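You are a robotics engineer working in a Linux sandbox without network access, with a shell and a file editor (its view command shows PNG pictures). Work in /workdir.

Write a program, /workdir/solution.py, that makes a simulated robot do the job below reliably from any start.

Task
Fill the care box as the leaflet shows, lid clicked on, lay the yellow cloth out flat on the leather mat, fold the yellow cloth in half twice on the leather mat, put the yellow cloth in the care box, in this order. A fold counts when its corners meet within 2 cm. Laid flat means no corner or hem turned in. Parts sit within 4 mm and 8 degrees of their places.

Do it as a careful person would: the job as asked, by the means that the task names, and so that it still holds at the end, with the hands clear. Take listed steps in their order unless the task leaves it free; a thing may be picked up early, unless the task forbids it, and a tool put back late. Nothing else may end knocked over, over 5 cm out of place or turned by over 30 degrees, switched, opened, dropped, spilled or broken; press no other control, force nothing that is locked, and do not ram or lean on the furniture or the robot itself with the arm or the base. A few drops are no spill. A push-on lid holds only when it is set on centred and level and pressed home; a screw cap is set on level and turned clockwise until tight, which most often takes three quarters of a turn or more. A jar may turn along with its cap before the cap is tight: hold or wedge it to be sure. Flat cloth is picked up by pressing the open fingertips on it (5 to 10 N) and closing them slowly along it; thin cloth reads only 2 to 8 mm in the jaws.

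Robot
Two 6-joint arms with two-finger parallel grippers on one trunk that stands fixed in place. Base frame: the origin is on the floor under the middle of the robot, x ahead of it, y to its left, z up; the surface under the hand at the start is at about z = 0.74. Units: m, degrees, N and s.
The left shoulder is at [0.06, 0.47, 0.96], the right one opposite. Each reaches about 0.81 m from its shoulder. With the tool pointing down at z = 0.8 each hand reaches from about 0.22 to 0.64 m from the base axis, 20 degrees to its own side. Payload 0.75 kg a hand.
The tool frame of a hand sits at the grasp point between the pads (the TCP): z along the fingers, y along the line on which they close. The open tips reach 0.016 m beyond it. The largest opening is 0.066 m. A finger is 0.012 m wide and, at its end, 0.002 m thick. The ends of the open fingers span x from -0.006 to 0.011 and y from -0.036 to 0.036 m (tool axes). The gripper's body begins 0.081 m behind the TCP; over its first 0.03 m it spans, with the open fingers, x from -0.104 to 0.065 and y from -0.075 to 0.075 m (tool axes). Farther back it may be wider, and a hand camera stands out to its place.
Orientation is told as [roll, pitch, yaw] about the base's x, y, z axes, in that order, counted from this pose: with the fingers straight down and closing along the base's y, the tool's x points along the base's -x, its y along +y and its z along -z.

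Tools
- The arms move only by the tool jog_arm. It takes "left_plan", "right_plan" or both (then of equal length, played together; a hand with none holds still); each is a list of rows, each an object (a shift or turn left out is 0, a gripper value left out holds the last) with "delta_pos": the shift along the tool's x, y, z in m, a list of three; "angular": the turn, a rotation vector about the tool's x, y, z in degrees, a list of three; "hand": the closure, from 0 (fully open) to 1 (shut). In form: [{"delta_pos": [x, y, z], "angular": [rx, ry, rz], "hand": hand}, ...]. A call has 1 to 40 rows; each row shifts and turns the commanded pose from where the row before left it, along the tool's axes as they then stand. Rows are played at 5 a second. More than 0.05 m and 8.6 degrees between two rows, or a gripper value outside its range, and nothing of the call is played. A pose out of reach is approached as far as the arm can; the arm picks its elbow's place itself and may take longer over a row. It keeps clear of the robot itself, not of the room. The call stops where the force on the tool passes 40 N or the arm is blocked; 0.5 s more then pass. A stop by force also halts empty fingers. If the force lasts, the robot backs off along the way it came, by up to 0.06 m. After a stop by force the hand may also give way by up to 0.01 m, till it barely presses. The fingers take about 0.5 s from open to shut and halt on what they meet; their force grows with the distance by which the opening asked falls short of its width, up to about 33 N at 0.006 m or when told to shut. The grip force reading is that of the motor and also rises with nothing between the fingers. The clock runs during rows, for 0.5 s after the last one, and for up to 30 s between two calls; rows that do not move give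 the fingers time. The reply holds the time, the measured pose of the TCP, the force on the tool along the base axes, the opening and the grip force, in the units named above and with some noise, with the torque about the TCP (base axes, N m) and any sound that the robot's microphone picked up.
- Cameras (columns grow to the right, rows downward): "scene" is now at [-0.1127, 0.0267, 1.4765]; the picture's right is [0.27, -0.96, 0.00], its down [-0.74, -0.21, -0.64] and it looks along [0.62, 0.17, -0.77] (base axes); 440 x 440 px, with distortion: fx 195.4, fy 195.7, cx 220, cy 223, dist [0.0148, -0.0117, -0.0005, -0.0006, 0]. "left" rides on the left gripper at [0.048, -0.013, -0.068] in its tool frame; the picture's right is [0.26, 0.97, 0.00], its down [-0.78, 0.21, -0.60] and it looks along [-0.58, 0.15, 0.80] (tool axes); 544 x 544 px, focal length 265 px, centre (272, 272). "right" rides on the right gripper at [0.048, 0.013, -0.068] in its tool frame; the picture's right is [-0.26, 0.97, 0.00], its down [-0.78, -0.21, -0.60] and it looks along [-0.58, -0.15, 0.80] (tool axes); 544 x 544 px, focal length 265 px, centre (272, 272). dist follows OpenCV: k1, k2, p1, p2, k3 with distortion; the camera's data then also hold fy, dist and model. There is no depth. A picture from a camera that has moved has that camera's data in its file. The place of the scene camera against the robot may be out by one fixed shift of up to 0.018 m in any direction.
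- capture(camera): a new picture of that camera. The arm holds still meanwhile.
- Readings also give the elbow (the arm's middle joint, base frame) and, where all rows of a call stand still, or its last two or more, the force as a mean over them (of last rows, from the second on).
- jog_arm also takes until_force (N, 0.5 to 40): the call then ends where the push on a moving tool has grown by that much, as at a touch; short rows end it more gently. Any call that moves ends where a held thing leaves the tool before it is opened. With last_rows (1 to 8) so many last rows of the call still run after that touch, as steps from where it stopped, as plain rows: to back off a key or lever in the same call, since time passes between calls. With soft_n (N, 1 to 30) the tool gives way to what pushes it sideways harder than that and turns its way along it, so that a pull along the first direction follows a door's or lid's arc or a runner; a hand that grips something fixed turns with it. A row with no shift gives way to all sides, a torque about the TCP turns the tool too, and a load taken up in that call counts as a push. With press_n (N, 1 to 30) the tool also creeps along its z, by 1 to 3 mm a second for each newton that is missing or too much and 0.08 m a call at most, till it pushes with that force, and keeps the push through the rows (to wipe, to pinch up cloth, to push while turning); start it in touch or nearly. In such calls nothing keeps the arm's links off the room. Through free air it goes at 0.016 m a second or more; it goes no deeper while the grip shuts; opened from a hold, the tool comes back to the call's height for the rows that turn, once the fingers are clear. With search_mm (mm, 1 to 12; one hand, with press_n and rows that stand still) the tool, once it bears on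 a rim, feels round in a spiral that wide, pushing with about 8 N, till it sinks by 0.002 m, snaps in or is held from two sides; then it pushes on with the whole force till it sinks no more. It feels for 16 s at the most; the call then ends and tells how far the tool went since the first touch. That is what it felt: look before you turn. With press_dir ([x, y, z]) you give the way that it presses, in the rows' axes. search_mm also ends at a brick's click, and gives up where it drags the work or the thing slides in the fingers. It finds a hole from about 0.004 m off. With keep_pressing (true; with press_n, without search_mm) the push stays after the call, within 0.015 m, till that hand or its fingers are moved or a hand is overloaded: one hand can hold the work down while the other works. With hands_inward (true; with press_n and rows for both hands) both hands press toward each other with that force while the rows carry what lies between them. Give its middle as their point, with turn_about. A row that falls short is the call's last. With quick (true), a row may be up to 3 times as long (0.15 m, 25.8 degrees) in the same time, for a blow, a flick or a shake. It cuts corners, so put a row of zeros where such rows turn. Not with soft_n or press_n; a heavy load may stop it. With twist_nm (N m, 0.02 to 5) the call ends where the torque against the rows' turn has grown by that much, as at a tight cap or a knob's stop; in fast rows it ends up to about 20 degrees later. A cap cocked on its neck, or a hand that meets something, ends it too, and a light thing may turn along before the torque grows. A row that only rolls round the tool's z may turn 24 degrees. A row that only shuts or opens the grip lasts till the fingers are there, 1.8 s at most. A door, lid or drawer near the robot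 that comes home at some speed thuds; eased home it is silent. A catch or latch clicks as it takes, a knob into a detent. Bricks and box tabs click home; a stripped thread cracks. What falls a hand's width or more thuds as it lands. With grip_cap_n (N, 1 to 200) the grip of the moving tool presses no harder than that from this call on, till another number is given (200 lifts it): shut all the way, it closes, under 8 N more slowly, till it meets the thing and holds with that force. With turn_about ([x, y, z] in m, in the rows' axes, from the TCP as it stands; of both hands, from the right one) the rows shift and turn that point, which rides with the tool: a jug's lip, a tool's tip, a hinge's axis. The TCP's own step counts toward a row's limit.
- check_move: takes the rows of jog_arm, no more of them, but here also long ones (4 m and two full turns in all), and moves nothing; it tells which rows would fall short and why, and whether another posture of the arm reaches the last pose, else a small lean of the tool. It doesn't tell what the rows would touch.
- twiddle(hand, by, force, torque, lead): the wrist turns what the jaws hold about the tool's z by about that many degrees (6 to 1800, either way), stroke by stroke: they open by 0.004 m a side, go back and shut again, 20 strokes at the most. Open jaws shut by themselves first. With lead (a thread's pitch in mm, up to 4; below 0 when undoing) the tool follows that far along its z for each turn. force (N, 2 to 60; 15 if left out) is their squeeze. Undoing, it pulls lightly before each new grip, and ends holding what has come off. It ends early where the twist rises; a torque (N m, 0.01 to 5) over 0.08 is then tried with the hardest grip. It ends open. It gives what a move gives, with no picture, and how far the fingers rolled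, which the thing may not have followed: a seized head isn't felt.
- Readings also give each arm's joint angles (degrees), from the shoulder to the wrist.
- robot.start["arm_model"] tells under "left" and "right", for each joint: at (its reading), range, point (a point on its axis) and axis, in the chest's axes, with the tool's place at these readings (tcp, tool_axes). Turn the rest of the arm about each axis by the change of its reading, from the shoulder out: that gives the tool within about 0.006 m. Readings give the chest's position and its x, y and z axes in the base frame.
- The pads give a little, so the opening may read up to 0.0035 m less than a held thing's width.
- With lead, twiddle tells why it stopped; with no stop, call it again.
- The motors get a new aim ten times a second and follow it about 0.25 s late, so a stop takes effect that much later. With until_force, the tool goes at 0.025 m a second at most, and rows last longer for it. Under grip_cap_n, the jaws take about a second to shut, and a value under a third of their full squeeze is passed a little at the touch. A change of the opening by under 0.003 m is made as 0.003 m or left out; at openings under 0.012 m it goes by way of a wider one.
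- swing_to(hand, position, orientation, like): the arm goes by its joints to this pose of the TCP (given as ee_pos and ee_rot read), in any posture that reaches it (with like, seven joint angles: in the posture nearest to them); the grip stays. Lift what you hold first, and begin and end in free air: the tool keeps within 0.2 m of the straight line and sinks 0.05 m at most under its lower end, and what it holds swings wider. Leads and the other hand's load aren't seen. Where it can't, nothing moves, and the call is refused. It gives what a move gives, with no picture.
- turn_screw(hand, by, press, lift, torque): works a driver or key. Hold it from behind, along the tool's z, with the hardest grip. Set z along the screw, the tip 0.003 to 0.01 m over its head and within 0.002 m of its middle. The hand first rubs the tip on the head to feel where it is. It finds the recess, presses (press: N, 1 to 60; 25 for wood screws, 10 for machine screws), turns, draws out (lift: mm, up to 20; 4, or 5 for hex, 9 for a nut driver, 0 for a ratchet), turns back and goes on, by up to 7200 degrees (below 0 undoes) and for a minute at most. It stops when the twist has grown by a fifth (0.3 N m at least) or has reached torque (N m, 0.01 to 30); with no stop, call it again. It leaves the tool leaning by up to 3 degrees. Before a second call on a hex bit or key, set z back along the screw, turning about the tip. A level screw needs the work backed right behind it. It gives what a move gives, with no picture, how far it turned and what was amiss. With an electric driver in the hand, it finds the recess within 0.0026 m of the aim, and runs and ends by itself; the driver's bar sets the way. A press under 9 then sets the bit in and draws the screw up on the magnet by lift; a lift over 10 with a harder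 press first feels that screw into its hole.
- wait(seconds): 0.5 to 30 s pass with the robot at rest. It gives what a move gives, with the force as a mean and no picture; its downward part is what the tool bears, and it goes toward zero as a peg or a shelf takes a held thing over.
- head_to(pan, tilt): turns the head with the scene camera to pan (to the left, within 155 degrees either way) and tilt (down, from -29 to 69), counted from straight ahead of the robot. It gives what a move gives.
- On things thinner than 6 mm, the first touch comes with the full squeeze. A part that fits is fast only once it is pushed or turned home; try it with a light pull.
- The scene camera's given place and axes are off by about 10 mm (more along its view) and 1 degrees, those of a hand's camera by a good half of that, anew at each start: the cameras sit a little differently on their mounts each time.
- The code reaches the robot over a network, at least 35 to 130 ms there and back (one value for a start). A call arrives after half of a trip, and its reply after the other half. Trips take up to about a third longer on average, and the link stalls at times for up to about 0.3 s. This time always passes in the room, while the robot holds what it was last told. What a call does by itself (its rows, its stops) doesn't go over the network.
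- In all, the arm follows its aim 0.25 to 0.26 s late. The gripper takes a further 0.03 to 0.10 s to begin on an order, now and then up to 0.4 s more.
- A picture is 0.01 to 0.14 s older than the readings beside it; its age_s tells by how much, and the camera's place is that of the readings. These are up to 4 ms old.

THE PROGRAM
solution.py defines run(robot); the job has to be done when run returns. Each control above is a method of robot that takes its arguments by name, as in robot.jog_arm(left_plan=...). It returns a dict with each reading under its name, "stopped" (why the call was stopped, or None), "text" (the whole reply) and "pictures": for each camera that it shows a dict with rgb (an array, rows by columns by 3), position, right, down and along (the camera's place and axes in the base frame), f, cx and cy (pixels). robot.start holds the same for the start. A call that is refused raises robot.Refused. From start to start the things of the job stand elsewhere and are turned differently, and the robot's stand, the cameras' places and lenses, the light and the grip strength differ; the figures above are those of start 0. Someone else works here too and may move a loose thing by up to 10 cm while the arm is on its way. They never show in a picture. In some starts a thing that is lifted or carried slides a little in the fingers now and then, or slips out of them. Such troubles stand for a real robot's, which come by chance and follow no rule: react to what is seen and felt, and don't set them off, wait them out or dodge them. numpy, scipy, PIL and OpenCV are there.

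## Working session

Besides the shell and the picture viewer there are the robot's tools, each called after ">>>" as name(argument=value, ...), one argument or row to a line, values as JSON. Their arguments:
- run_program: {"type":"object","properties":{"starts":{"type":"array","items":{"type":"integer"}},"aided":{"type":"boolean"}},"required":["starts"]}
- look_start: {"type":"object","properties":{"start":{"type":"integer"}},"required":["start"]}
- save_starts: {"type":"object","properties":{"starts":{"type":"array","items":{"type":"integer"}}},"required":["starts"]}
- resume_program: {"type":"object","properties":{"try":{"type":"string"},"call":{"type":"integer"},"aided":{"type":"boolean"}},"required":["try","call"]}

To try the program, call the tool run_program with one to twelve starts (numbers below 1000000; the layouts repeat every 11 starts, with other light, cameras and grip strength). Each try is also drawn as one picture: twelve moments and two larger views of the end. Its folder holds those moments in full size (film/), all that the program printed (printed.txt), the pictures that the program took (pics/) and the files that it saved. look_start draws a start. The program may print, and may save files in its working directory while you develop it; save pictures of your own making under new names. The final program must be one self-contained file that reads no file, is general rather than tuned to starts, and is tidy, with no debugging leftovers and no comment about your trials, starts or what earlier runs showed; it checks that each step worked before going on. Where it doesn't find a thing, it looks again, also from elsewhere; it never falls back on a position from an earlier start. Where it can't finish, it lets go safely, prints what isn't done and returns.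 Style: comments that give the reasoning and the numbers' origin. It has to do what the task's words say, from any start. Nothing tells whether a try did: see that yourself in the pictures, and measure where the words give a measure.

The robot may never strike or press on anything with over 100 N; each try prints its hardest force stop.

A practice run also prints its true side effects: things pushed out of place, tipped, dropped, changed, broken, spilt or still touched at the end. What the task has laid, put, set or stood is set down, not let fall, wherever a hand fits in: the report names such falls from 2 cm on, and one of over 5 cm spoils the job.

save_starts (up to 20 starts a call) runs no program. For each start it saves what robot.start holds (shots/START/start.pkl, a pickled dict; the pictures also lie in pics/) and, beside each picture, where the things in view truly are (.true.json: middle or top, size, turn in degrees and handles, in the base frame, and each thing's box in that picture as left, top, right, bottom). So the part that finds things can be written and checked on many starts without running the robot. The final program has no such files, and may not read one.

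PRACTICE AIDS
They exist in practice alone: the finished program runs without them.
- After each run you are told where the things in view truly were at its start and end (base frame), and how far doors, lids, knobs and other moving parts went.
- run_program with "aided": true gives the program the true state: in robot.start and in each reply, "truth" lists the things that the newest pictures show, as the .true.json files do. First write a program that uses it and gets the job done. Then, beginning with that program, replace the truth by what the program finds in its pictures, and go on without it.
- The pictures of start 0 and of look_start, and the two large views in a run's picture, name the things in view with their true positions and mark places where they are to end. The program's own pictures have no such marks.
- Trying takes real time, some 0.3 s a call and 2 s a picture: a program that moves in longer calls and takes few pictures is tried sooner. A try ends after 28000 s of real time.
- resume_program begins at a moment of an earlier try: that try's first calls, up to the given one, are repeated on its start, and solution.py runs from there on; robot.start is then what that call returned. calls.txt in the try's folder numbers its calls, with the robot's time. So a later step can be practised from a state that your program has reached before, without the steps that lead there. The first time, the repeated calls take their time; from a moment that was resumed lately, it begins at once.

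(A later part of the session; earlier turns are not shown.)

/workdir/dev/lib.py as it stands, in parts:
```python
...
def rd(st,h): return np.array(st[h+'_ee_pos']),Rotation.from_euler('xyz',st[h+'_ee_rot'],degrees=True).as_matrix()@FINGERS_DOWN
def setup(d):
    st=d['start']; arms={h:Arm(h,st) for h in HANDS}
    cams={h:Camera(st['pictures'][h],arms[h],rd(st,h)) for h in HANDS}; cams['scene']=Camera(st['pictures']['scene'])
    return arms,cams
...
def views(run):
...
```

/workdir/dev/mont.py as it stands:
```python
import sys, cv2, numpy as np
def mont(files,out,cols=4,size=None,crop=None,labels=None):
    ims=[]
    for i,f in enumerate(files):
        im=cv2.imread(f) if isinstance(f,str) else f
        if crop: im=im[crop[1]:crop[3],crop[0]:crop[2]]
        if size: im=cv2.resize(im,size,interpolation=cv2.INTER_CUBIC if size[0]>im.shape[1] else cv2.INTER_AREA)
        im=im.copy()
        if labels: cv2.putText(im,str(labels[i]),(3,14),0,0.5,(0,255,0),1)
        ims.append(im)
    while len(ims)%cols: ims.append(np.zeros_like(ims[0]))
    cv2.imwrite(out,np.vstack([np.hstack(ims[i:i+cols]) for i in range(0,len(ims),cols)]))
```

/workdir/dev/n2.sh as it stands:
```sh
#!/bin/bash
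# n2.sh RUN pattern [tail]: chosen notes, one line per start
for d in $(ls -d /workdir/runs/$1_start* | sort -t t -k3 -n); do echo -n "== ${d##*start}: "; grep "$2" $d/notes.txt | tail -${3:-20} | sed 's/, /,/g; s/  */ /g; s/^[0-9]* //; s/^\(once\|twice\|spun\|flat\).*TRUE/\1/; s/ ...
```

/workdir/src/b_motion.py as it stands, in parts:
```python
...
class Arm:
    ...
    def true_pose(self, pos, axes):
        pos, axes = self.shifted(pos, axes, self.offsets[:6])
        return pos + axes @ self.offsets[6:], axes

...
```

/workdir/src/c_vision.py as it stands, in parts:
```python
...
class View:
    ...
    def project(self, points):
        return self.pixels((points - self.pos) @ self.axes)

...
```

>>> run_program(
  starts=[0,1,5,9,12,16,22,23,25,26,29,31],
  aided=true,
)

```text
start 0: the program ran to its end; ended at 132 s after 91 calls; force stops 0; side effects: none; picture: runs/163_start0/film.png
truly, at the start (base frame, m): care box middle [0.435, 0.39, 0.753], turned -28.0 degrees; polish tin middle [0.567, -0.036, 0.759], turned -91.0 degrees; polish brush middle [0.638, -0.175, 0.757], turned 77.0 degrees; polish tin lid middle [0.513, -0.116, 0.745], turned -83.0 degrees; yellow cloth middle [0.389, -0.132, 0.758], its own corners [[0.358, -0.022, 0.741], [0.364, -0.124, 0.741], [0.49, -0.228, 0.741], [0.319, -0.151, 0.741]], 24% lying open; leather mat top [0.455, 0.195, 0.742], turned -90.0 degrees; care box top [0.418, 0.357, 0.747], turned -28.0 degrees; long candle arm middle [0.31, -0.595, 0.769], turned -90.0 degrees; candlestick foot middle [0.49, -0.595, 0.819], turned -90.0 degrees; drip pan middle [0.41, -0.355, 0.745], turned -90.0 degrees; drip pan middle [0.315, -0.355, 0.745], turned -90.0 degrees
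truly, at the end (base frame, m): care box middle [0.454, 0.505, 0.751], turned -90.0 degrees; polish tin middle [0.567, -0.036, 0.759], turned -91.0 degrees; polish brush middle [0.638, -0.175, 0.757], turned 77.0 degrees; polish tin lid middle [0.513, -0.116, 0.745], turned -83.0 degrees; yellow cloth middle [0.362, 0.049, 0.758], its own corners [[0.33, 0.125, 0.743], [0.29, 0.101, 0.759], [0.327, 0.058, 0.743], [0.318, 0.05, 0.762]], 24% lying open; leather mat top [0.455, 0.195, 0.742], turned -90.0 degrees; care box top [0.417, 0.505, 0.745], turned -90.0 degrees; drip pan middle [0.315, -0.355, 0.745], turned -90.0 degrees; drip pan middle [0.41, -0.355, 0.745], turned -90.0 degrees; long candle arm middle [0.31, -0.595, 0.769], turned -90.0 degrees; drip pan middle [0.315, -0.26, 0.745], turned -90.0 degrees; drip pan middle [0.41, -0.26, 0.745], turned -90.0 degrees; drip pan middle [0.5, -0.307, 0.745], turned -90.0 degrees; candlestick foot middle [0.49, -0.595, 0.819], turned -90.0 degrees; short candle arm middle [0.585, -0.32, 0.767], turned -90.0 degrees
TypeError("'NoneType' object is not callable")

start 1: the program ran to its end; ended at 451 s after 324 calls; force stops 0; side effects: none; picture: runs/163_start1/film.png
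truly, at the start (base frame, m): care box middle [0.425, 0.459, 0.752], turned 81.0 degrees; polish tin middle [0.517, -0.023, 0.759], turned -69.0 degrees; polish brush middle [0.651, -0.134, 0.757], turned 77.0 degrees; polish tin lid middle [0.557, -0.11, 0.745], turned 173.0 degrees; yellow cloth middle [0.389, -0.132, 0.758], its own corners [[0.358, -0.022, 0.741], [0.364, -0.124, 0.741], [0.49, -0.229, 0.741], [0.319, -0.151, 0.741]], 24% lying open; leather mat top [0.455, 0.195, 0.742], turned -90.0 degrees; care box top [0.461, 0.453, 0.746], turned 81.0 degrees; drip pan middle [0.315, -0.26, 0.745], turned -90.0 degrees; drip pan middle [0.41, -0.26, 0.745], turned -90.0 degrees; drip pan middle [0.315, -0.355, 0.745], turned -90.0 degrees; drip pan middle [0.5, -0.307, 0.745], turned -90.0 degrees; drip pan middle [0.41, -0.355, 0.745], turned -90.0 degrees; short candle arm middle [0.585, -0.32, 0.767], turned -90.0 degrees
truly, at the end (base frame, m): care box middle [0.459, 0.501, 0.751], turned -92.0 degrees; polish tin middle [0.517, -0.023, 0.759], turned -69.0 degrees; polish brush middle [0.651, -0.134, 0.757], turned 77.0 degrees; polish tin lid middle [0.557, -0.11, 0.745], turned 173.0 degrees; yellow cloth middle [0.391, 0.267, 0.745], its own corners [[0.457, 0.34, 0.744], [0.468, 0.334, 0.744], [0.473, 0.329, 0.744], [0.453, 0.339, 0.743]], 26% lying open; leather mat top [0.455, 0.195, 0.742], turned -90.0 degrees; care box top [0.422, 0.503, 0.745], turned -92.0 degrees; drip pan middle [0.315, -0.355, 0.745], turned -90.0 degrees; drip pan middle [0.41, -0.355, 0.745], turned -90.0 degrees; long candle arm middle [0.31, -0.595, 0.769], turned -90.0 degrees; drip pan middle [0.315, -0.26, 0.745], turned -90.0 degrees; drip pan middle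 [0.41, -0.26, 0.745], turned -90.0 degrees; drip pan middle [0.5, -0.307, 0.745], turned -90.0 degrees; candlestick foot middle [0.49, -0.595, 0.819], turned -90.0 degrees; short candle arm middle [0.585, -0.32, 0.767], turned -90.0 degrees

start 5: the program ran to its end; ended at 498 s after 348 calls; force stops 1, the hardest at 40 N; side effects: none; picture: runs/163_start5/film.png
truly, at the start (base frame, m): care box middle [0.471, 0.415, 0.753], turned -11.0 degrees; polish tin middle [0.521, -0.056, 0.759], turned 172.0 degrees; polish brush middle [0.608, -0.087, 0.757], turned 102.0 degrees; polish tin lid middle [0.522, -0.142, 0.745], turned 95.0 degrees; yellow cloth middle [0.389, -0.132, 0.758], its own corners [[0.358, -0.022, 0.741], [0.364, -0.124, 0.741], [0.49, -0.228, 0.741], [0.319, -0.151, 0.741]], 24% lying open; leather mat top [0.455, 0.195, 0.742], turned -90.0 degrees; care box top [0.464, 0.378, 0.747], turned -11.0 degrees; drip pan middle [0.315, -0.26, 0.745], turned -90.0 degrees; drip pan middle [0.41, -0.26, 0.745], turned -90.0 degrees; drip pan middle [0.315, -0.355, 0.745], turned -90.0 degrees; drip pan middle [0.5, -0.307, 0.745], turned -90.0 degrees; drip pan middle [0.41, -0.355, 0.745], turned -90.0 degrees; short candle arm middle [0.585, -0.32, 0.767], turned -90.0 degrees
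truly, at the end (base frame, m): care box middle [0.449, 0.503, 0.751], turned -91.0 degrees; polish tin middle [0.521, -0.056, 0.759], turned 172.0 degrees; polish brush middle [0.608, -0.087, 0.757], turned 102.0 degrees; polish tin lid middle [0.522, -0.142, 0.745], turned 95.0 degrees; yellow cloth middle [0.382, 0.26, 0.746], its own corners [[0.429, 0.338, 0.743], [0.439, 0.352, 0.745], [0.449, 0.343, 0.743], [0.423, 0.339, 0.743]], 27% lying open; leather mat top [0.455, 0.195, 0.742], turned -90.0 degrees; care box top [0.412, 0.504, 0.745], turned -91.0 degrees; drip pan middle [0.315, -0.355, 0.745], turned -90.0 degrees; drip pan middle [0.41, -0.355, 0.745], turned -90.0 degrees; long candle arm middle [0.31, -0.595, 0.769], turned -90.0 degrees; drip pan middle [0.315, -0.26, 0.745], turned -90.0 degrees; drip pan middle [0.41, -0.26, 0.745], turned -90.0 degrees; drip pan middle [0.5, -0.307, 0.745], turned -90.0 degrees; candlestick foot middle [0.49, -0.595, 0.819], turned -90.0 degrees; short candle arm middle [0.585, -0.32, 0.767], turned -90.0 degrees

start 9: the program ran to its end; ended at 469 s after 322 calls; force stops 1, the hardest at 40 N; side effects: none; picture: runs/163_start9/film.png
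truly, at the start (base frame, m): care box middle [0.414, 0.419, 0.753], turned 177.0 degrees; polish tin middle [0.59, -0.036, 0.759], turned -91.0 degrees; polish brush middle [0.645, -0.203, 0.757], turned -90.0 degrees; polish tin lid middle [0.522, -0.143, 0.745], turned 49.0 degrees; yellow cloth middle [0.389, -0.132, 0.758], its own corners [[0.358, -0.022, 0.741], [0.364, -0.124, 0.741], [0.49, -0.229, 0.741], [0.319, -0.151, 0.741]], 24% lying open; leather mat top [0.455, 0.195, 0.742], turned -90.0 degrees; care box top [0.416, 0.456, 0.746], turned 177.0 degrees; long candle arm middle [0.31, -0.595, 0.769], turned -90.0 degrees; candlestick foot middle [0.49, -0.595, 0.819], turned -90.0 degrees; care kit leaflet middle [0.771, 0.144, 0.873], turned -89.0 degrees; drip pan middle [0.41, -0.355, 0.745], turned -90.0 degrees; drip pan middle [0.315, -0.355, 0.745], turned -90.0 degrees
truly, at the end (base frame, m): care box middle [0.444, 0.502, 0.751], turned -90.0 degrees; polish tin middle [0.59, -0.036, 0.759], turned -91.0 degrees; polish brush middle [0.645, -0.203, 0.757], turned -90.0 degrees; polish tin lid middle [0.522, -0.143, 0.745], turned 49.0 degrees; yellow cloth middle [0.407, 0.253, 0.747], its own corners [[0.465, 0.356, 0.744], [0.404, 0.282, 0.744], [0.483, 0.205, 0.743], [0.463, 0.353, 0.743]], 29% lying open; leather mat top [0.455, 0.195, 0.742], turned -90.0 degrees; care box top [0.407, 0.502, 0.745], turned -90.0 degrees; drip pan middle [0.315, -0.355, 0.745], turned -90.0 degrees; drip pan middle [0.41, -0.355, 0.745], turned -90.0 degrees; long candle arm middle [0.31, -0.595, 0.769], turned -90.0 degrees; drip pan middle [0.315, -0.26, 0.745], turned -90.0 degrees; drip pan middle [0.41, -0.26, 0.745], turned -90.0 degrees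; drip pan middle [0.5, -0.307, 0.745], turned -90.0 degrees; candlestick foot middle [0.49, -0.595, 0.819], turned -90.0 degrees; care kit leaflet middle [0.771, 0.144, 0.873], turned -89.0 degrees; short candle arm middle [0.585, -0.32, 0.767], turned -90.0 degrees
Miss('the second fold is uneven')

start 12: the program ran to its end; ended at 452 s after 295 calls; force stops 1, the hardest at 40 N; side effects: none; picture: runs/163_start12/film.png
truly, at the start (base frame, m): care box middle [0.425, 0.459, 0.752], turned 81.0 degrees; polish tin middle [0.517, -0.023, 0.759], turned -69.0 degrees; polish brush middle [0.651, -0.134, 0.757], turned 77.0 degrees; polish tin lid middle [0.557, -0.11, 0.745], turned 173.0 degrees; yellow cloth middle [0.389, -0.132, 0.758], its own corners [[0.358, -0.022, 0.741], [0.364, -0.124, 0.741], [0.49, -0.229, 0.741], [0.319, -0.151, 0.741]], 24% lying open; leather mat top [0.455, 0.195, 0.742], turned -90.0 degrees; care box top [0.461, 0.453, 0.746], turned 81.0 degrees; long candle arm middle [0.31, -0.595, 0.769], turned -90.0 degrees; candlestick foot middle [0.49, -0.595, 0.819], turned -90.0 degrees; drip pan middle [0.41, -0.355, 0.745], turned -90.0 degrees; drip pan middle [0.315, -0.355, 0.745], turned -90.0 degrees
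truly, at the end (base frame, m): care box middle [0.46, 0.499, 0.751], turned -92.0 degrees; polish tin middle [0.517, -0.023, 0.759], turned -69.0 degrees; polish brush middle [0.651, -0.134, 0.757], turned 77.0 degrees; polish tin lid middle [0.557, -0.11, 0.745], turned 173.0 degrees; yellow cloth middle [0.393, 0.272, 0.746], its own corners [[0.46, 0.345, 0.744], [0.443, 0.363, 0.747], [0.459, 0.348, 0.749], [0.453, 0.348, 0.743]], 26% lying open; leather mat top [0.455, 0.195, 0.742], turned -90.0 degrees; care box top [0.423, 0.501, 0.745], turned -92.0 degrees; drip pan middle [0.315, -0.355, 0.745], turned -90.0 degrees; drip pan middle [0.41, -0.355, 0.745], turned -90.0 degrees; long candle arm middle [0.31, -0.595, 0.769], turned -90.0 degrees; drip pan middle [0.315, -0.26, 0.745], turned -90.0 degrees; drip pan middle [0.41, -0.26, 0.745], turned -90.0 degrees; drip pan middle [0.5, -0.307, 0.745], turned -90.0 degrees; candlestick foot middle [0.49, -0.595, 0.819], turned -90.0 degrees; short candle arm middle [0.585, -0.32, 0.767], turned -90.0 degrees

start 16: the program ran to its end; ended at 447 s after 315 calls; force stops 0; side effects: none; picture: runs/163_start16/film.png
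truly, at the start (base frame, m): care box middle [0.472, 0.415, 0.753], turned -11.0 degrees; polish tin middle [0.521, -0.056, 0.759], turned 172.0 degrees; polish brush middle [0.608, -0.088, 0.757], turned 102.0 degrees; polish tin lid middle [0.521, -0.142, 0.745], turned 95.0 degrees; yellow cloth middle [0.389, -0.132, 0.758], its own corners [[0.358, -0.022, 0.741], [0.364, -0.124, 0.741], [0.49, -0.229, 0.741], [0.319, -0.151, 0.741]], 24% lying open; leather mat top [0.455, 0.195, 0.742], turned -90.0 degrees; care box top [0.465, 0.378, 0.747], turned -11.0 degrees; drip pan middle [0.315, -0.26, 0.745], turned -90.0 degrees; drip pan middle [0.41, -0.26, 0.745], turned -90.0 degrees
truly, at the end (base frame, m): care box middle [0.446, 0.503, 0.751], turned -90.0 degrees; polish tin middle [0.521, -0.056, 0.759], turned 172.0 degrees; polish brush middle [0.608, -0.088, 0.757], turned 102.0 degrees; polish tin lid middle [0.521, -0.142, 0.745], turned 95.0 degrees; yellow cloth middle [0.378, 0.253, 0.745], its own corners [[0.445, 0.316, 0.743], [0.464, 0.321, 0.747], [0.473, 0.307, 0.744], [0.44, 0.317, 0.743]], 28% lying open; leather mat top [0.455, 0.195, 0.742], turned -90.0 degrees; care box top [0.409, 0.503, 0.745], turned -90.0 degrees; drip pan middle [0.315, -0.355, 0.745], turned -90.0 degrees; drip pan middle [0.41, -0.355, 0.745], turned -90.0 degrees; long candle arm middle [0.31, -0.595, 0.769], turned -90.0 degrees; drip pan middle [0.315, -0.26, 0.745], turned -90.0 degrees; drip pan middle [0.41, -0.26, 0.745], turned -90.0 degrees; drip pan middle [0.5, -0.307, 0.745], turned -90.0 degrees; candlestick foot middle [0.49, -0.595, 0.819], turned -90.0 degrees; short candle arm middle [0.585, -0.32, 0.767], turned -90.0 degrees
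Miss('the second fold is uneven')

start 22: the program ran to its end; ended at 482 s after 323 calls; force stops 0; side effects: none; picture: runs/163_start22/film.png
truly, at the start (base frame, m): care box middle [0.435, 0.389, 0.753], turned -28.0 degrees; polish tin middle [0.567, -0.036, 0.759], turned -91.0 degrees; polish brush middle [0.638, -0.176, 0.757], turned 76.0 degrees; polish tin lid middle [0.513, -0.116, 0.745], turned -83.0 degrees; yellow cloth middle [0.389, -0.132, 0.758], its own corners [[0.358, -0.022, 0.741], [0.364, -0.124, 0.741], [0.49, -0.229, 0.741], [0.319, -0.151, 0.741]], 24% lying open; leather mat top [0.455, 0.195, 0.742], turned -90.0 degrees; care box top [0.418, 0.357, 0.747], turned -28.0 degrees; long candle arm middle [0.31, -0.595, 0.769], turned -90.0 degrees; candlestick foot middle [0.49, -0.595, 0.819], turned -90.0 degrees; drip pan middle [0.41, -0.355, 0.745], turned -90.0 degrees; drip pan middle [0.315, -0.355, 0.745], turned -90.0 degrees
truly, at the end (base frame, m): care box middle [0.453, 0.504, 0.751], turned -90.0 degrees; polish tin middle [0.567, -0.036, 0.759], turned -91.0 degrees; polish brush middle [0.638, -0.176, 0.757], turned 76.0 degrees; polish tin lid middle [0.513, -0.116, 0.745], turned -83.0 degrees; yellow cloth middle [0.395, 0.259, 0.746], its own corners [[0.467, 0.316, 0.744], [0.462, 0.34, 0.744], [0.48, 0.328, 0.743], [0.461, 0.324, 0.743]], 27% lying open; leather mat top [0.455, 0.195, 0.742], turned -90.0 degrees; care box top [0.416, 0.505, 0.745], turned -90.0 degrees; drip pan middle [0.315, -0.355, 0.745], turned -90.0 degrees; drip pan middle [0.41, -0.355, 0.745], turned -90.0 degrees; long candle arm middle [0.31, -0.595, 0.769], turned -90.0 degrees; drip pan middle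 [0.315, -0.26, 0.745], turned -90.0 degrees; drip pan middle [0.41, -0.26, 0.745], turned -90.0 degrees; drip pan middle [0.5, -0.307, 0.745], turned -90.0 degrees; candlestick foot middle [0.49, -0.595, 0.819], turned -90.0 degrees; short candle arm middle [0.585, -0.32, 0.767], turned -90.0 degrees; care kit leaflet middle [0.791, 0.218, 0.873], turned -81.0 degrees

start 23: the program ran to its end; ended at 437 s after 300 calls; force stops 0; side effects: none; picture: runs/163_start23/film.png
truly, at the start (base frame, m): care box middle [0.424, 0.459, 0.752], turned 81.0 degrees; polish tin middle [0.517, -0.023, 0.759], turned -69.0 degrees; polish brush middle [0.651, -0.134, 0.757], turned 77.0 degrees; polish tin lid middle [0.557, -0.11, 0.745], turned 173.0 degrees; yellow cloth middle [0.389, -0.132, 0.758], its own corners [[0.358, -0.022, 0.741], [0.364, -0.124, 0.741], [0.49, -0.228, 0.741], [0.319, -0.151, 0.741]], 24% lying open; leather mat top [0.455, 0.195, 0.742], turned -90.0 degrees; care box top [0.461, 0.453, 0.746], turned 81.0 degrees; drip pan middle [0.315, -0.26, 0.745], turned -90.0 degrees; drip pan middle [0.41, -0.26, 0.745], turned -90.0 degrees; drip pan middle [0.315, -0.355, 0.745], turned -90.0 degrees
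truly, at the end (base frame, m): care box middle [0.458, 0.501, 0.751], turned -92.0 degrees; polish tin middle [0.517, -0.023, 0.759], turned -69.0 degrees; polish brush middle [0.651, -0.134, 0.757], turned 77.0 degrees; polish tin lid middle [0.557, -0.11, 0.745], turned 173.0 degrees; yellow cloth middle [0.389, 0.257, 0.745], its own corners [[0.448, 0.325, 0.743], [0.463, 0.34, 0.746], [0.471, 0.328, 0.746], [0.445, 0.321, 0.743]], 28% lying open; leather mat top [0.455, 0.195, 0.742], turned -90.0 degrees; care box top [0.421, 0.503, 0.745], turned -92.0 degrees; drip pan middle [0.315, -0.355, 0.745], turned -90.0 degrees; drip pan middle [0.41, -0.355, 0.745], turned -90.0 degrees; long candle arm middle [0.31, -0.595, 0.769], turned -90.0 degrees; drip pan middle [0.315, -0.26, 0.745], turned -90.0 degrees; drip pan middle [0.41, -0.26, 0.745], turned -90.0 degrees; drip pan middle [0.5, -0.307, 0.745], turned -90.0 degrees; candlestick foot middle [0.49, -0.595, 0.819], turned -90.0 degrees; short candle arm middle [0.585, -0.32, 0.767], turned -90.0 degrees
Miss('the second fold is uneven')

start 25: the program ran to its end; ended at 434 s after 295 calls; force stops 1, the hardest at 40 N; side effects: none; picture: runs/163_start25/film.png
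truly, at the start (base frame, m): care box middle [0.387, 0.442, 0.752], turned -178.0 degrees; polish tin middle [0.661, 0.179, 0.76], turned -9.0 degrees; polish brush middle [0.559, -0.066, 0.757], turned -2.0 degrees; polish tin lid middle [0.614, -0.151, 0.745], turned 100.0 degrees; yellow cloth middle [0.389, -0.132, 0.758], its own corners [[0.358, -0.022, 0.741], [0.364, -0.124, 0.741], [0.49, -0.229, 0.741], [0.319, -0.151, 0.741]], 24% lying open; leather mat top [0.455, 0.195, 0.742], turned -90.0 degrees; care box top [0.385, 0.479, 0.746], turned -178.0 degrees; drip pan middle [0.315, -0.26, 0.745], turned -90.0 degrees; drip pan middle [0.41, -0.26, 0.745], turned -90.0 degrees
truly, at the end (base frame, m): care box middle [0.458, 0.503, 0.751], turned -90.0 degrees; polish tin middle [0.661, 0.179, 0.76], turned -9.0 degrees; polish brush middle [0.559, -0.066, 0.757], turned -2.0 degrees; polish tin lid middle [0.614, -0.151, 0.745], turned 100.0 degrees; yellow cloth middle [0.383, 0.276, 0.745], its own corners [[0.442, 0.36, 0.745], [0.386, 0.301, 0.744], [0.45, 0.35, 0.744], [0.44, 0.355, 0.743]], 26% lying open; leather mat top [0.455, 0.195, 0.742], turned -90.0 degrees; care box top [0.421, 0.503, 0.745], turned -90.0 degrees; drip pan middle [0.315, -0.355, 0.745], turned -90.0 degrees; drip pan middle [0.41, -0.355, 0.745], turned -90.0 degrees; long candle arm middle [0.31, -0.595, 0.769], turned -90.0 degrees; drip pan middle [0.315, -0.26, 0.745], turned -90.0 degrees; drip pan middle [0.41, -0.26, 0.745], turned -90.0 degrees; drip pan middle [0.5, -0.307, 0.745], turned -90.0 degrees; candlestick foot middle [0.49, -0.595, 0.819], turned -90.0 degrees; short candle arm middle [0.585, -0.32, 0.767], turned -90.0 degrees

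start 26: the program ran to its end; ended at 395 s after 254 calls; force stops 0; side effects: care cloth is still touched; picture: runs/163_start26/film.png
truly, at the start (base frame, m): care box middle [0.489, 0.428, 0.752], turned -101.0 degrees; polish tin middle [0.465, -0.044, 0.759], turned -2.0 degrees; polish brush middle [0.68, -0.155, 0.757], turned -9.0 degrees; polish tin lid middle [0.568, -0.142, 0.745], turned 91.0 degrees; yellow cloth middle [0.389, -0.132, 0.758], its own corners [[0.358, -0.022, 0.741], [0.364, -0.124, 0.741], [0.49, -0.229, 0.741], [0.319, -0.151, 0.741]], 24% lying open; leather mat top [0.455, 0.195, 0.742], turned -90.0 degrees; care box top [0.453, 0.435, 0.746], turned -101.0 degrees; long candle arm middle [0.31, -0.595, 0.769], turned -90.0 degrees; candlestick foot middle [0.49, -0.595, 0.819], turned -90.0 degrees; drip pan middle [0.315, -0.355, 0.745], turned -90.0 degrees; drip pan middle [0.41, -0.355, 0.745], turned -90.0 degrees; care kit leaflet middle [0.796, 0.173, 0.873], turned -96.0 degrees; candlestick leaflet middle [0.779, -0.595, 0.873], turned -90.0 degrees
truly, at the end (base frame, m): care box middle [0.442, 0.503, 0.751], turned -90.0 degrees; polish tin middle [0.465, -0.044, 0.759], turned -2.0 degrees; polish brush middle [0.68, -0.155, 0.757], turned -9.0 degrees; polish tin lid middle [0.568, -0.142, 0.745], turned 91.0 degrees; yellow cloth middle [0.402, 0.174, 0.848], its own corners [[0.342, 0.19, 0.877], [0.416, 0.159, 0.743], [0.354, 0.253, 0.743], [0.369, 0.185, 0.864]], 16% lying open; care box top [0.405, 0.503, 0.745], turned -90.0 degrees; drip pan middle [0.315, -0.355, 0.745], turned -90.0 degrees; drip pan middle [0.41, -0.355, 0.745], turned -90.0 degrees; long candle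 arm middle [0.31, -0.595, 0.769], turned -90.0 degrees; drip pan middle [0.315, -0.26, 0.745], turned -90.0 degrees; drip pan middle [0.41, -0.26, 0.745], turned -90.0 degrees; drip pan middle [0.5, -0.307, 0.745], turned -90.0 degrees; candlestick foot middle [0.49, -0.595, 0.819], turned -90.0 degrees; short candle arm middle [0.585, -0.32, 0.767], turned -90.0 degrees; care kit leaflet middle [0.796, 0.173, 0.873], turned -96.0 degrees

start 29: the program ran to its end; ended at 468 s after 327 calls; force stops 0; side effects: none; picture: runs/163_start29/film.png
truly, at the start (base frame, m): care box middle [0.454, 0.416, 0.753], turned 59.0 degrees; polish tin middle [0.493, -0.046, 0.759], turned -85.0 degrees; polish brush middle [0.628, -0.075, 0.757], turned -74.0 degrees; polish tin lid middle [0.661, 0.113, 0.747], turned 31.0 degrees; yellow cloth middle [0.389, -0.132, 0.758], its own corners [[0.358, -0.022, 0.741], [0.364, -0.124, 0.741], [0.49, -0.229, 0.741], [0.319, -0.151, 0.741]], 24% lying open; leather mat top [0.455, 0.195, 0.742], turned -90.0 degrees; care box top [0.486, 0.397, 0.747], turned 59.0 degrees; long candle arm middle [0.31, -0.595, 0.769], turned -90.0 degrees; candlestick foot middle [0.49, -0.595, 0.819], turned -90.0 degrees; drip pan middle [0.41, -0.355, 0.745], turned -90.0 degrees; drip pan middle [0.315, -0.355, 0.745], turned -90.0 degrees
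truly, at the end (base frame, m): care box middle [0.44, 0.502, 0.751], turned -90.0 degrees; polish tin middle [0.493, -0.046, 0.759], turned -85.0 degrees; polish brush middle [0.628, -0.075, 0.757], turned -74.0 degrees; polish tin lid middle [0.661, 0.113, 0.747], turned 31.0 degrees; yellow cloth middle [0.386, 0.228, 0.747], its own corners [[0.458, 0.308, 0.745], [0.394, 0.22, 0.763], [0.388, 0.127, 0.743], [0.458, 0.306, 0.743]], 25% lying open; leather mat top [0.455, 0.195, 0.742], turned -90.0 degrees; care box top [0.403, 0.502, 0.745], turned -90.0 degrees; drip pan middle [0.315, -0.355, 0.745], turned -90.0 degrees; drip pan middle [0.41, -0.355, 0.745], turned -90.0 degrees; long candle arm middle [0.31, -0.595, 0.769], turned -90.0 degrees; drip pan middle [0.315, -0.26, 0.745], turned -90.0 degrees; drip pan middle [0.41, -0.26, 0.745], turned -90.0 degrees; drip pan middle [0.5, -0.307, 0.745], turned -90.0 degrees; candlestick foot middle [0.49, -0.595, 0.819], turned -90.0 degrees; short candle arm middle [0.585, -0.32, 0.767], turned -90.0 degrees

start 31: the program ran to its end; ended at 481 s after 355 calls; force stops 0; side effects: none; picture: runs/163_start31/film.png
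truly, at the start (base frame, m): care box middle [0.414, 0.419, 0.753], turned 177.0 degrees; polish tin middle [0.59, -0.036, 0.759], turned -91.0 degrees; polish brush middle [0.645, -0.203, 0.757], turned -90.0 degrees; polish tin lid middle [0.522, -0.143, 0.745], turned 49.0 degrees; yellow cloth middle [0.389, -0.132, 0.758], its own corners [[0.358, -0.022, 0.741], [0.364, -0.124, 0.741], [0.49, -0.228, 0.741], [0.319, -0.151, 0.741]], 24% lying open; leather mat top [0.455, 0.195, 0.742], turned -90.0 degrees; care box top [0.416, 0.456, 0.746], turned 177.0 degrees; drip pan middle [0.315, -0.26, 0.745], turned -90.0 degrees; drip pan middle [0.41, -0.26, 0.745], turned -90.0 degrees; drip pan middle [0.315, -0.355, 0.745], turned -90.0 degrees; drip pan middle [0.5, -0.307, 0.745], turned -90.0 degrees; drip pan middle [0.41, -0.355, 0.745], turned -90.0 degrees; care kit leaflet middle [0.77, 0.144, 0.873], turned -89.0 degrees; short candle arm middle [0.585, -0.32, 0.767], turned -90.0 degrees
truly, at the end (base frame, m): care box middle [0.446, 0.503, 0.751], turned -90.0 degrees; polish tin middle [0.59, -0.036, 0.759], turned -91.0 degrees; polish brush middle [0.645, -0.203, 0.757], turned -90.0 degrees; polish tin lid middle [0.522, -0.143, 0.745], turned 49.0 degrees; yellow cloth middle [0.398, 0.255, 0.745], its own corners [[0.467, 0.315, 0.743], [0.485, 0.321, 0.743], [0.481, 0.319, 0.749], [0.463, 0.311, 0.743]], 27% lying open; leather mat top [0.455, 0.195, 0.742], turned -90.0 degrees; care box top [0.409, 0.503, 0.745], turned -90.0 degrees; drip pan middle [0.315, -0.355, 0.745], turned -90.0 degrees; drip pan middle [0.41, -0.355, 0.745], turned -90.0 degrees; long candle arm middle [0.31, -0.595, 0.769], turned -90.0 degrees; drip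 pan middle [0.315, -0.26, 0.745], turned -90.0 degrees; drip pan middle [0.41, -0.26, 0.745], turned -90.0 degrees; drip pan middle [0.5, -0.307, 0.745], turned -90.0 degrees; candlestick foot middle [0.49, -0.595, 0.819], turned -90.0 degrees; care kit leaflet middle [0.77, 0.144, 0.873], turned -89.0 degrees; short candle arm middle [0.585, -0.32, 0.767], turned -90.0 degrees
```

```bash
cd /workdir; dev/n2.sh 163 'V e\|TR \|P mid\|P end\|P back' | sed 's/  */ /g' | cut -c1-620
cat > dev/q4.py <<'E'
import sys; sys.path.insert(0,'/workdir/dev')
from lib import *
import re
R=sys.argv[1]; ims=[];lab=[];N=230
for st in sys.argv[2].split(','):
    n=f'{R}_start{st}'; d,V=views(n); tags=[p['tag'] for p in d['pics']]
    tr=[l.split()[2:] for l in open(f'/workdir/runs/{n}/notes.txt') if ' TR ' in l]
    idx=[i for i,t in enumerate(tags) if t in('snap try','snap shut')]; row=[]
    for i,t in zip(idx,tr):
        p=d['pics'][i]; v=V(i); arms,_=setup(d); a=arms['left']; a.offsets=d['cal']['off']['left']
        pos,ax=a.true_pose(*rd(p['state'],'left')); c=v.project(np.array([pos+TIP*ax[:,2]]))[0].astype(int); s=int(0.33*p['f'])
        im=p['rgb'][max(c[1]-int(1.6*s),0):c[1]+int(0.4*s),c[0]-s:c[0]+s][...,::-1].astype(np.float32)/255
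        g=im[...,1]; m=np.percentile(g,85); im=(np.clip(im/m*0.85,0,1)**1.8*255).astype(np.uint8)
        row.append((float(t[0]),cv2.resize(im,(N,N),interpolation=cv2.INTER_CUBIC),f'{st} #{len(row)} s{t[0]} w%.1f'%(1000*p['state']['left_width'])))
    row.sort(key=lambda r:r[0]); row+=[(0,np.zeros((N,N,3),np.uint8),'')]*(4-len(row))
    ims+=[r[1] for r in row[:4]]; lab+=[r[2] for r in row[:4]]
mont(ims,'/workdir/dev/m.png',cols=8,size=(N,N),labels=lab)
E
python3 dev/q4.py 163 1,5,9,12,16,22,23,25,26,29,31
```

```text
== 0: V e -0.27 z0 0.8|
== 1: V e -0.26 z0 -0.2|TR 2.2 true 2.7 outer -0.0 inner 2.8 w 7.6|back A [461,324] D [-5,0] CB [1,-2] 757|TR 3.6 true 3.7 outer -0.0 inner 3.8 w 7.2|back A [461,325] D [-5,-1] CB [0,-3] 769|TR 1.5 true 1.6 outer 1.6 inner 3.3 w 6.8|back A [460,323] D [-4,0] CB [6,-2] 770|TR 2.9 true 3.2 outer -0.2 inner 3.2 w 2.2|mid A [448,338] D [-4,0] B [8,-3,1] C [10,-9,0] 767|end A [457,340] D [-4,-1] B [11,-6,0] C [16,-11,0] 760|
== 5: V e 0.03 z0 1.1|TR 1.5 true 2.1 outer -0.2 inner 2.0 w 4.7|back A [458,329] D [-8,2] CB [1,0] 757|TR 2.2 true 2.2 outer 1.1 inner 3.4 w 5.8|back A [458,329] D [-7,2] CB [-4,-3] 761|TR 3.6 true 3.3 outer 1.4 inner 4.8 w 2.5|back A [458,329] D [-7,2] CB [8,-2] 773|TR 2.9 true 3.2 outer 0.1 inner 3.4 w 2.9|mid A [435,346] D [-5,1] B [3,9,5] C [7,-1,3] 766|end A [429,338] D [-6,1] B [10,14,2] C [20,5,0] 765|
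== 9: V e 0.09 z0 1.2|TR 3.6 true 4.1 outer -0.0 inner 4.3 w 2.0|back A [462,329] D [-4,-2] CB [-4,-3] 762|TR 2.9 true 3.4 outer 0.1 inner 3.7 w 2.0|back A [462,329] D [-4,-2] CB [-6,-3] 769|TR 1.5 true 1.7 outer 0.2 inner 1.9 w 8.2|back A [462,329] D [-4,-2] CB [-10,-3] 765|TR 2.2 true 1.1 outer 0.3 inner 1.4 w 8.2|mid A [452,344] D [-3,-2] B [-59,-68,-1] C [31,-147,-2] 775|end A [465,356] D [-2,-3] B [-61,-74,0] C [18,-151,-1] 773|
== 12: V e -0.53 z0 -0.2|TR 2.9 true 3.2 outer -0.1 inner 3.2 w 2.2|back A [466,304] D [-6,4] CB [-5,2] 762|TR 1.5 true 1.9 outer -0.2 inner 1.8 w 6.7|back A [466,305] D [-6,5] CB [-9,4] 767|TR 3.6 true 3.7 outer -0.1 inner 3.7 w 2.5|back A [468,317] D [-6,4] CB [-6,2] 772|TR 2.2 true 2.7 outer 0.1 inner 2.9 w 6.7|mid A [452,336] D [-6,3] B [-19,15,19] C [-11,0,12] 776|end A [460,345] D [-7,3] B [-17,18,3] C [-1,3,5] 765|
== 16: V e 0.18 z0 1.1|TR 2.2 true 2.5 outer -0.4 inner 2.2 w 7.8|back A [461,332] D [-5,0] CB [0,-1] 755|TR 3.6 true 3.8 outer 1.4 inner 5.3 w 1.9|back A [461,333] D [-6,1] CB [6,-1] 759|TR 1.5 true 1.8 outer -0.2 inner 1.8 w 4.4|back A [461,336] D [-6,0] CB [-10,-1] 760|TR 2.9 true 3.0 outer -0.5 inner 2.6 w 2.2|mid A [450,346] D [-5,1] B [19,6,12] C [20,-10,9] 776|end A [445,316] D [-5,1] B [19,5,4] C [28,-9,1] 765|
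== 22: V e -0.44 z0 -0.5|TR 1.5 true 1.8 outer -0.2 inner 1.7 w 6.8|back A [466,312] D [-6,9] CB [22,2] 760|TR 2.2 true 2.6 outer -0.2 inner 2.6 w 6.6|back A [466,312] D [-6,9] CB [19,0] 762|TR 3.6 true 3.5 outer 0.8 inner 4.4 w 3.5|back A [467,313] D [-7,9] CB [19,-3] 765|TR 2.9 true 3.1 outer 0.8 inner 4.0 w 2.6|mid A [467,318] D [-5,9] B [-5,25,0] C [4,9,2] 761|end A [467,316] D [-6,8] B [-5,24,0] C [13,12,-1] 760|
== 23: V e -0.33 z0 0.2|TR 3.6 true 3.8 outer 0.1 inner 4.1 w 2.7|back A [460,323] D [-4,-4] CB [-23,1] 761|TR 2.9 true 3.2 outer 0.0 inner 3.3 w 4.0|back A [460,323] D [-3,-4] CB [-20,1] 762|TR 1.5 true 1.9 outer 0.2 inner 2.1 w 4.8|back A [462,330] D [-4,-5] CB [-20,1] 769|TR 2.2 true 2.0 outer 1.8 inner 3.9 w 4.2|mid A [462,348] D [-4,-5] B [19,-24,29] C [6,-16,12] 778|end A [448,325] D [-3,-4] B [15,15,3] C [23,3,3] 761|
== 25: V e 0.31 z0 3.3|TR 2.9 true 3.3 outer 0.4 inner 3.8 w 2.1|back A [451,336] D [-3,-3] CB [-2,-4] 759|TR 1.5 true 2.1 outer 0.3 inner 2.5 w 3.9|back A [450,335] D [-3,-3] CB [-5,-3] 766|TR 3.6 true 3.8 outer 0.4 inner 4.4 w 4.8|back A [450,335] D [-3,-3] CB [-6,-3] 766|TR 2.2 true 2.6 outer 0.0 inner 2.8 w 4.8|mid A [437,354] D [-3,-3] B [-57,-54,0] C [-9,-13,2] 772|end A [442,360] D [-2,-5] B [-56,-59,-1] C [8,-10,-1] 763|
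== 26: V e 0.30 z0 0.6|
== 29: V e 0.26 z0 0.7|TR 1.5 true 2.4 outer 0.1 inner 2.6 w 7.2|back A [457,313] D [-3,1] CB [-9,-2] 756|TR 2.2 true 2.1 outer 1.7 inner 3.8 w 6.7|back A [457,314] D [-4,1] CB [-4,0] 763|TR 3.6 true 3.8 outer 0.2 inner 4.1 w 7.7|back A [457,314] D [-4,1] CB [2,1] 772|TR 2.9 true 2.7 outer 1.8 inner 4.6 w 2.4|mid A [454,321] D [-3,1] B [-43,-101,20] C [-62,-179,-4] 777|end A [458,308] D [0,-2] B [-64,-88,18] C [-70,-181,-2] 770|
== 31: V e -0.06 z0 1.2|TR 3.6 true 3.9 outer 0.2 inner 4.3 w 1.8|back A [465,318] D [-3,-4] CB [2,-10] 757|TR 2.9 true 3.6 outer 0.0 inner 3.8 w 2.0|back A [465,319] D [-3,-4] CB [-3,-7] 761|TR 1.5 true 0.3 outer 1.1 inner 1.4 w 3.0|back A [466,324] D [-4,-4] CB [-6,-7] 761|TR 2.2 true -0.6 outer 12.6 inner 11.9 w 4.2|mid A [465,324] D [-3,-4] B [13,10,5] C [-6,-63,27] 772|end A [467,315] D [-4,-4] B [18,6,0] C [14,4,6] 760|
```

View /workdir/dev/m.png

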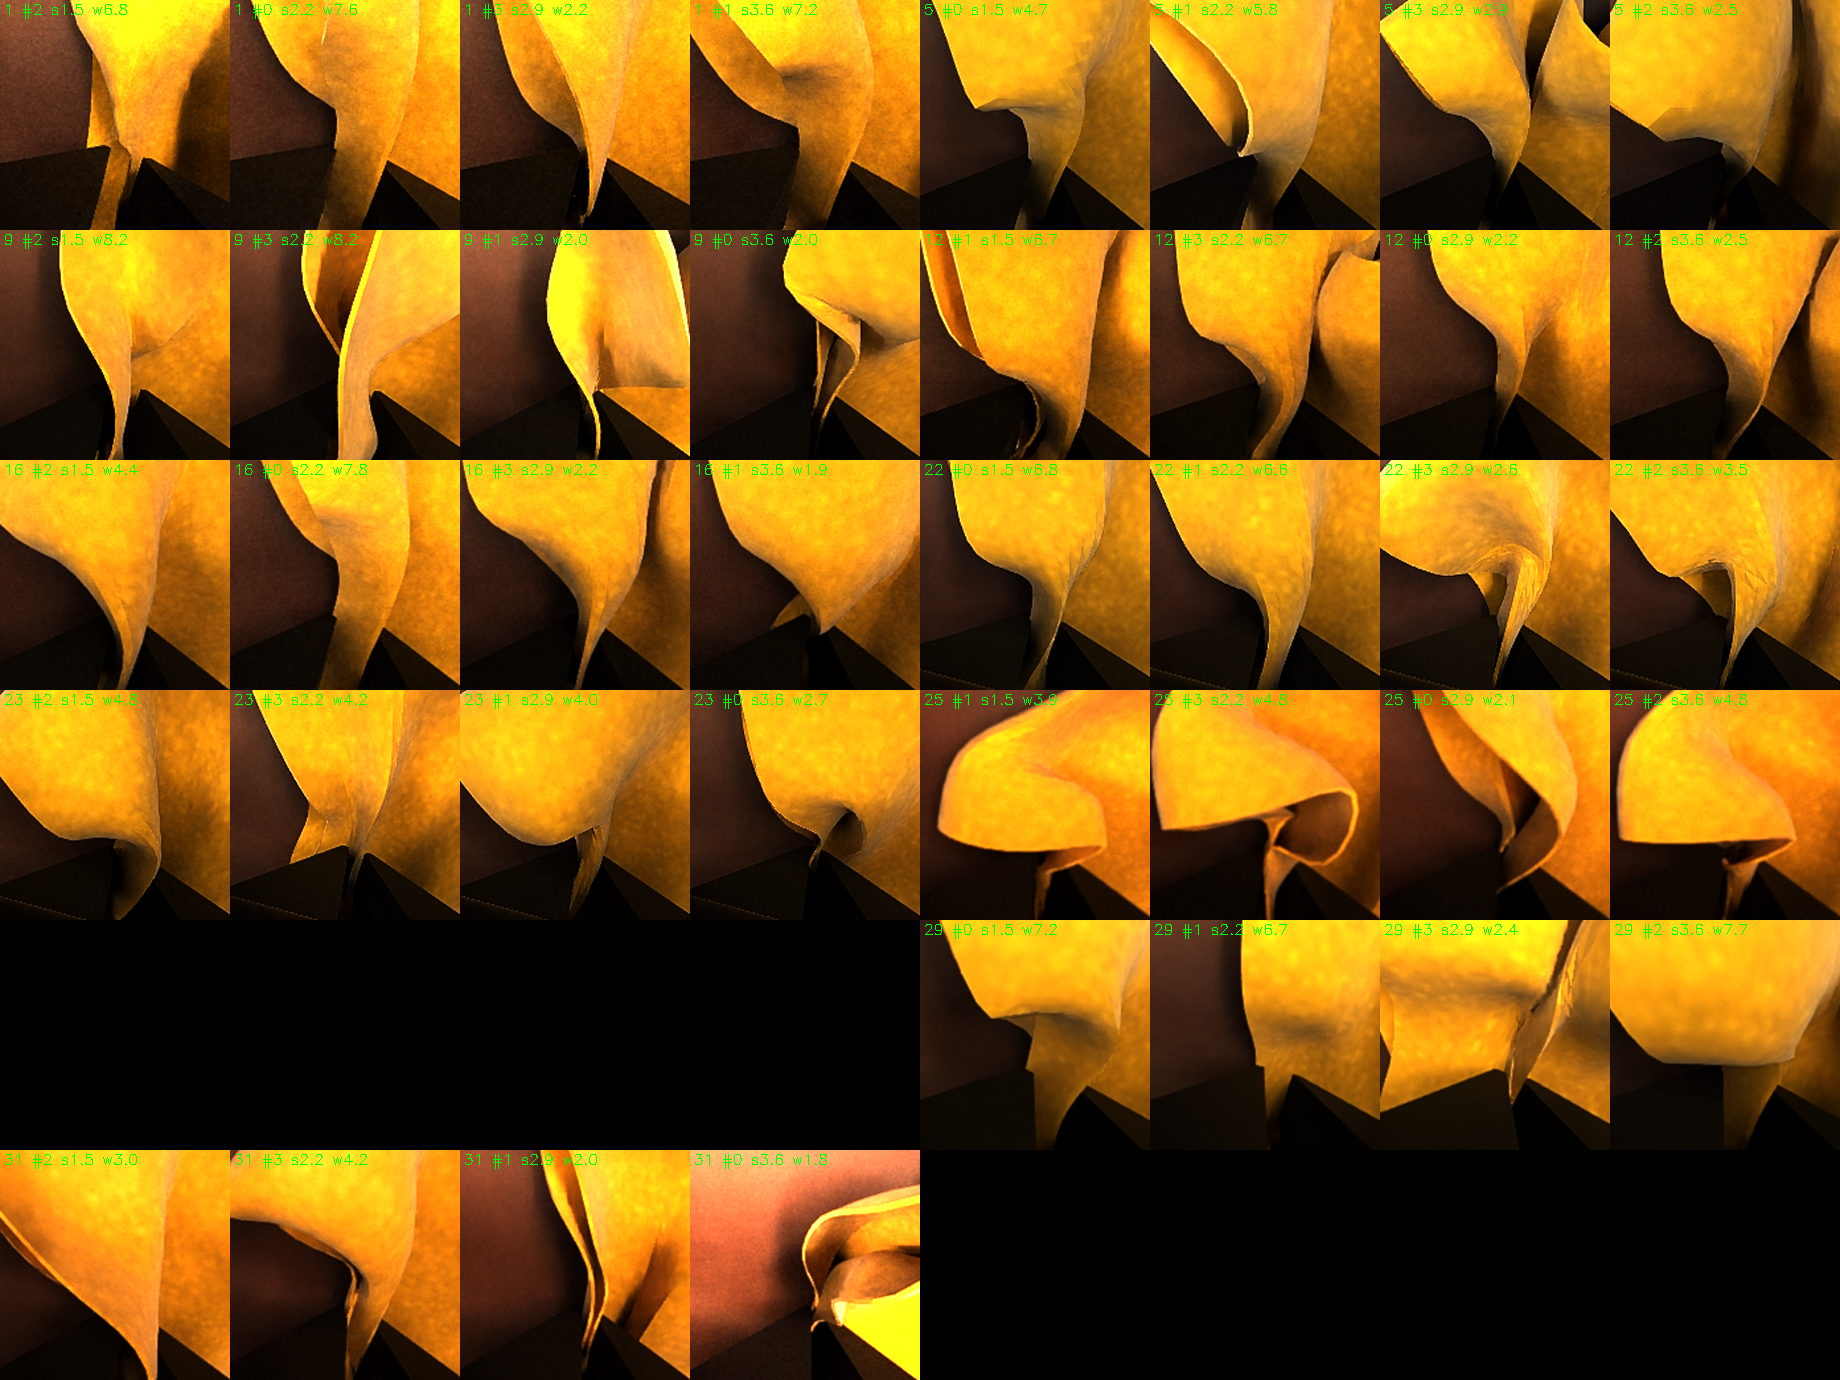

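```bash
cd /workdir; for s in 0 26; do echo "== $s"; cut -c1-170 runs/163_start$s/notes.txt | grep -v '^ *File\|^    [a-z]' | head -70; done; grep -n "MAT\b\|MAT_SIZE\|TRAY" src/d_things.py | head; for r in 160 161; do dev/n2.sh $r 'P mid\|P end' | sed 's/  */ /g; s/A \[[0-9,-]*\] //g' | cut -c1-200; done
```

```text
== 0
37 V e -0.27 z0 0.8
39 rough [ 0.393 -0.154  0.748] 0.22 heap
48    tips [[487.0, -225.0], [318.0, -149.0]]
52    take left [319.0, -147.0] True [23, -79]
59    pinch left [ 4.5 -3.7 -1.1] 31 0
60 STOP 60 in row 6 (left hand): the held thing left the tool
61    width 0.0025
66    take right [457.0, -197.0] True [106, -168]
72    pinch right [ 5.1  3.6 -1.7] 0 0
73    width 0.002
73    yaws {'right': np.float64(-90.0), 'left': np.float64(-90.0)}
74 STOP 74 in row 18 (right hand): the held thing left the tool
74 the cloth slipped; trying again
82 rough [0.362 0.048 0.748] 0.23 heap
91    tips []
91 Traceback (most recent call last):
         ~~^^^
                ~~~~~~~~~~~~~^^
    ~~~~~~~~~~~~~^^^^^^^^^^^^^^^^^^^^^^^^^^^^^^^^^^^^^^^^^^^^^^^^^^^^^^^^^^^^^^^^^^^^^^^^^^^^^^^^^^
TypeError: 'NoneType' object is not callable

== 26
37 V e 0.30 z0 0.6
39 rough [ 0.405 -0.157  0.748] 0.21 heap
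48    tips [[499.0, -226.0], [330.0, -150.0]]
52    take left [332.0, -150.0] True [22, -79]
58    pinch left [ 2.3 -2.7  1.8] 34 0
59    width 0.0
64    take left [309.0, -166.0] True [32, -72]
71    pinch left [ 2.5 -6.8  1.2] 34 0
72    width 0.0018
77    take right [473.0, -226.0] True [112, -161]
84    pinch right [ 3.   3.1 -2. ] 0 0
85 STOP 85 in row 6 (right hand): the held thing left the tool
86    width 0.0018
86    yaws {'right': np.float64(-89.99999999999997), 'left': np.float64(-90.0)}
89    lying 0.7
136 flat 0.817 [241, 284, 259, 285] [374, 383] [107, 102, 93, 85] [375, 188] -2 TRUE 0.85 z750 [247, 260, 286, 288, 376, 389]
138 rough [0.365 0.187 0.748] 0.87 sheet
147    tips [[492.0, 36.0], [503.0, 322.0]]
150    take left [506.0, 324.0] True [-98, 175]
157    pinch left [ 5.2 -2.8  0.7] 0 0
158    width 0.0021
161    take right [494.0, 44.0] True [83, 172]
167    pinch right [3.  2.4 1.5] 32 0
168    width 0.0023
168    yaws {'right': np.float64(-0.6991376984453268), 'left': np.float64(90.0)}
171    lying 0.49
197 flat 0.940 [290, 289, 286, 272] [401, 403] [101, 106, 91, 96] [436, 170] 0 TRUE 0.94 z762 [271, 283, 290, 292, 398, 405]
217 taut 0.946 [290, 291, 285, 279] [398, 412] [102, 104, 91, 98] [441, 176] 1 TRUE 0.94 z752 [414, 396]
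230    pinch left [-0.8 -1.5  0.8] 0 1
231    width 0.0021
245    pinch right [-0.7  0.   1.2] 24 1
246    width 0.0016
247 STOP 247 in row 5 (right hand): the held thing left the tool
247 the cloth slipped
5:MAT_SIZE, MAT_THICK = np.array([0.39, 0.365]), 0.002
9:TRAY, TRAY_SIZE = np.array([0.0, -0.037]), np.array([0.204, 0.204])
11:MAT_EDGES = rectangle((0, 0), MAT_SIZE, 0.0, 0.012)
15:    rectangle(TRAY, TRAY_SIZE, 0.0, 0.014))]
== 22: mid D [-2,0] B [-5,-3,3] C [-5,-7,3] 757|end D [-1,0] B [-1,-2,2] C [0,-6,2] 757|
== 23: mid D [-4,1] B [-15,-50,12] C [-19,-17,8] 768|end D [-2,0] B [-4,-28,2] C [11,-5,1] 763|
== 24: 
== 25: mid D [-3,-1] B [-57,-51,1] C [-9,-40,2] 760|end D [-1,0] B [-63,-60,0] C [6,-33,-1] 759|
== 26: mid D [-6,2] B [-22,-56,38] C [-9,-50,29] 786|end D [-6,3] B [-18,31,0] C [17,10,1] 785|
== 27: 
== 28: mid D [-2,2] B [2,-1,11] C [5,-26,5] 765|end D [-3,1] B [3,-1,4] C [12,-11,3] 762|
== 29: mid D [-92,86] CB [-1,-3] 774|end D [-74,85] B [-13,149,-6] C [-10,150,-5] 773|
== 30: 
== 31: mid D [-3,-2] B [0,-8,14] C [-5,-58,2] 775|end D [-2,-2] B [22,-19,4] C [14,-44,0] 762|
== 32: 
== 33: mid D [-2,-2] B [7,-5,-1] C [6,-10,-1] 759|end D [-3,-1] B [8,-7,1] C [9,-12,1] 763|
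== 0: 
== 1: 
== 2: mid D [-3,4] B [-12,30,4] C [-9,11,13] 774|end D [-4,3] B [-10,29,-1] C [-5,25,-1] 763|
== 3: 
== 5: mid D [-3,-1] B [-90,-75,17] C [18,-115,-1] 776|end D [1,-2] B [-66,-30,16] C [19,-102,-1] 769|
== 6: mid D [-4,2] B [-39,-93,8] C [-32,-152,20] 780|end D [-4,1] B [38,-7,4] C [54,-50,-1] 764|
== 8: 
== 9: 
== 10: mid D [-3,8] B [-12,3,8] C [54,-153,-7] 775|end D [-3,3] B [-20,0,3] C [61,-141,-4] 769|
== 11: 
== 12: 
== 16: mid D [-3,1] B [-71,17,-2] C [-17,26,-2] 766|end D [-3,3] B [-60,19,-1] C [14,31,-1] 765|
```

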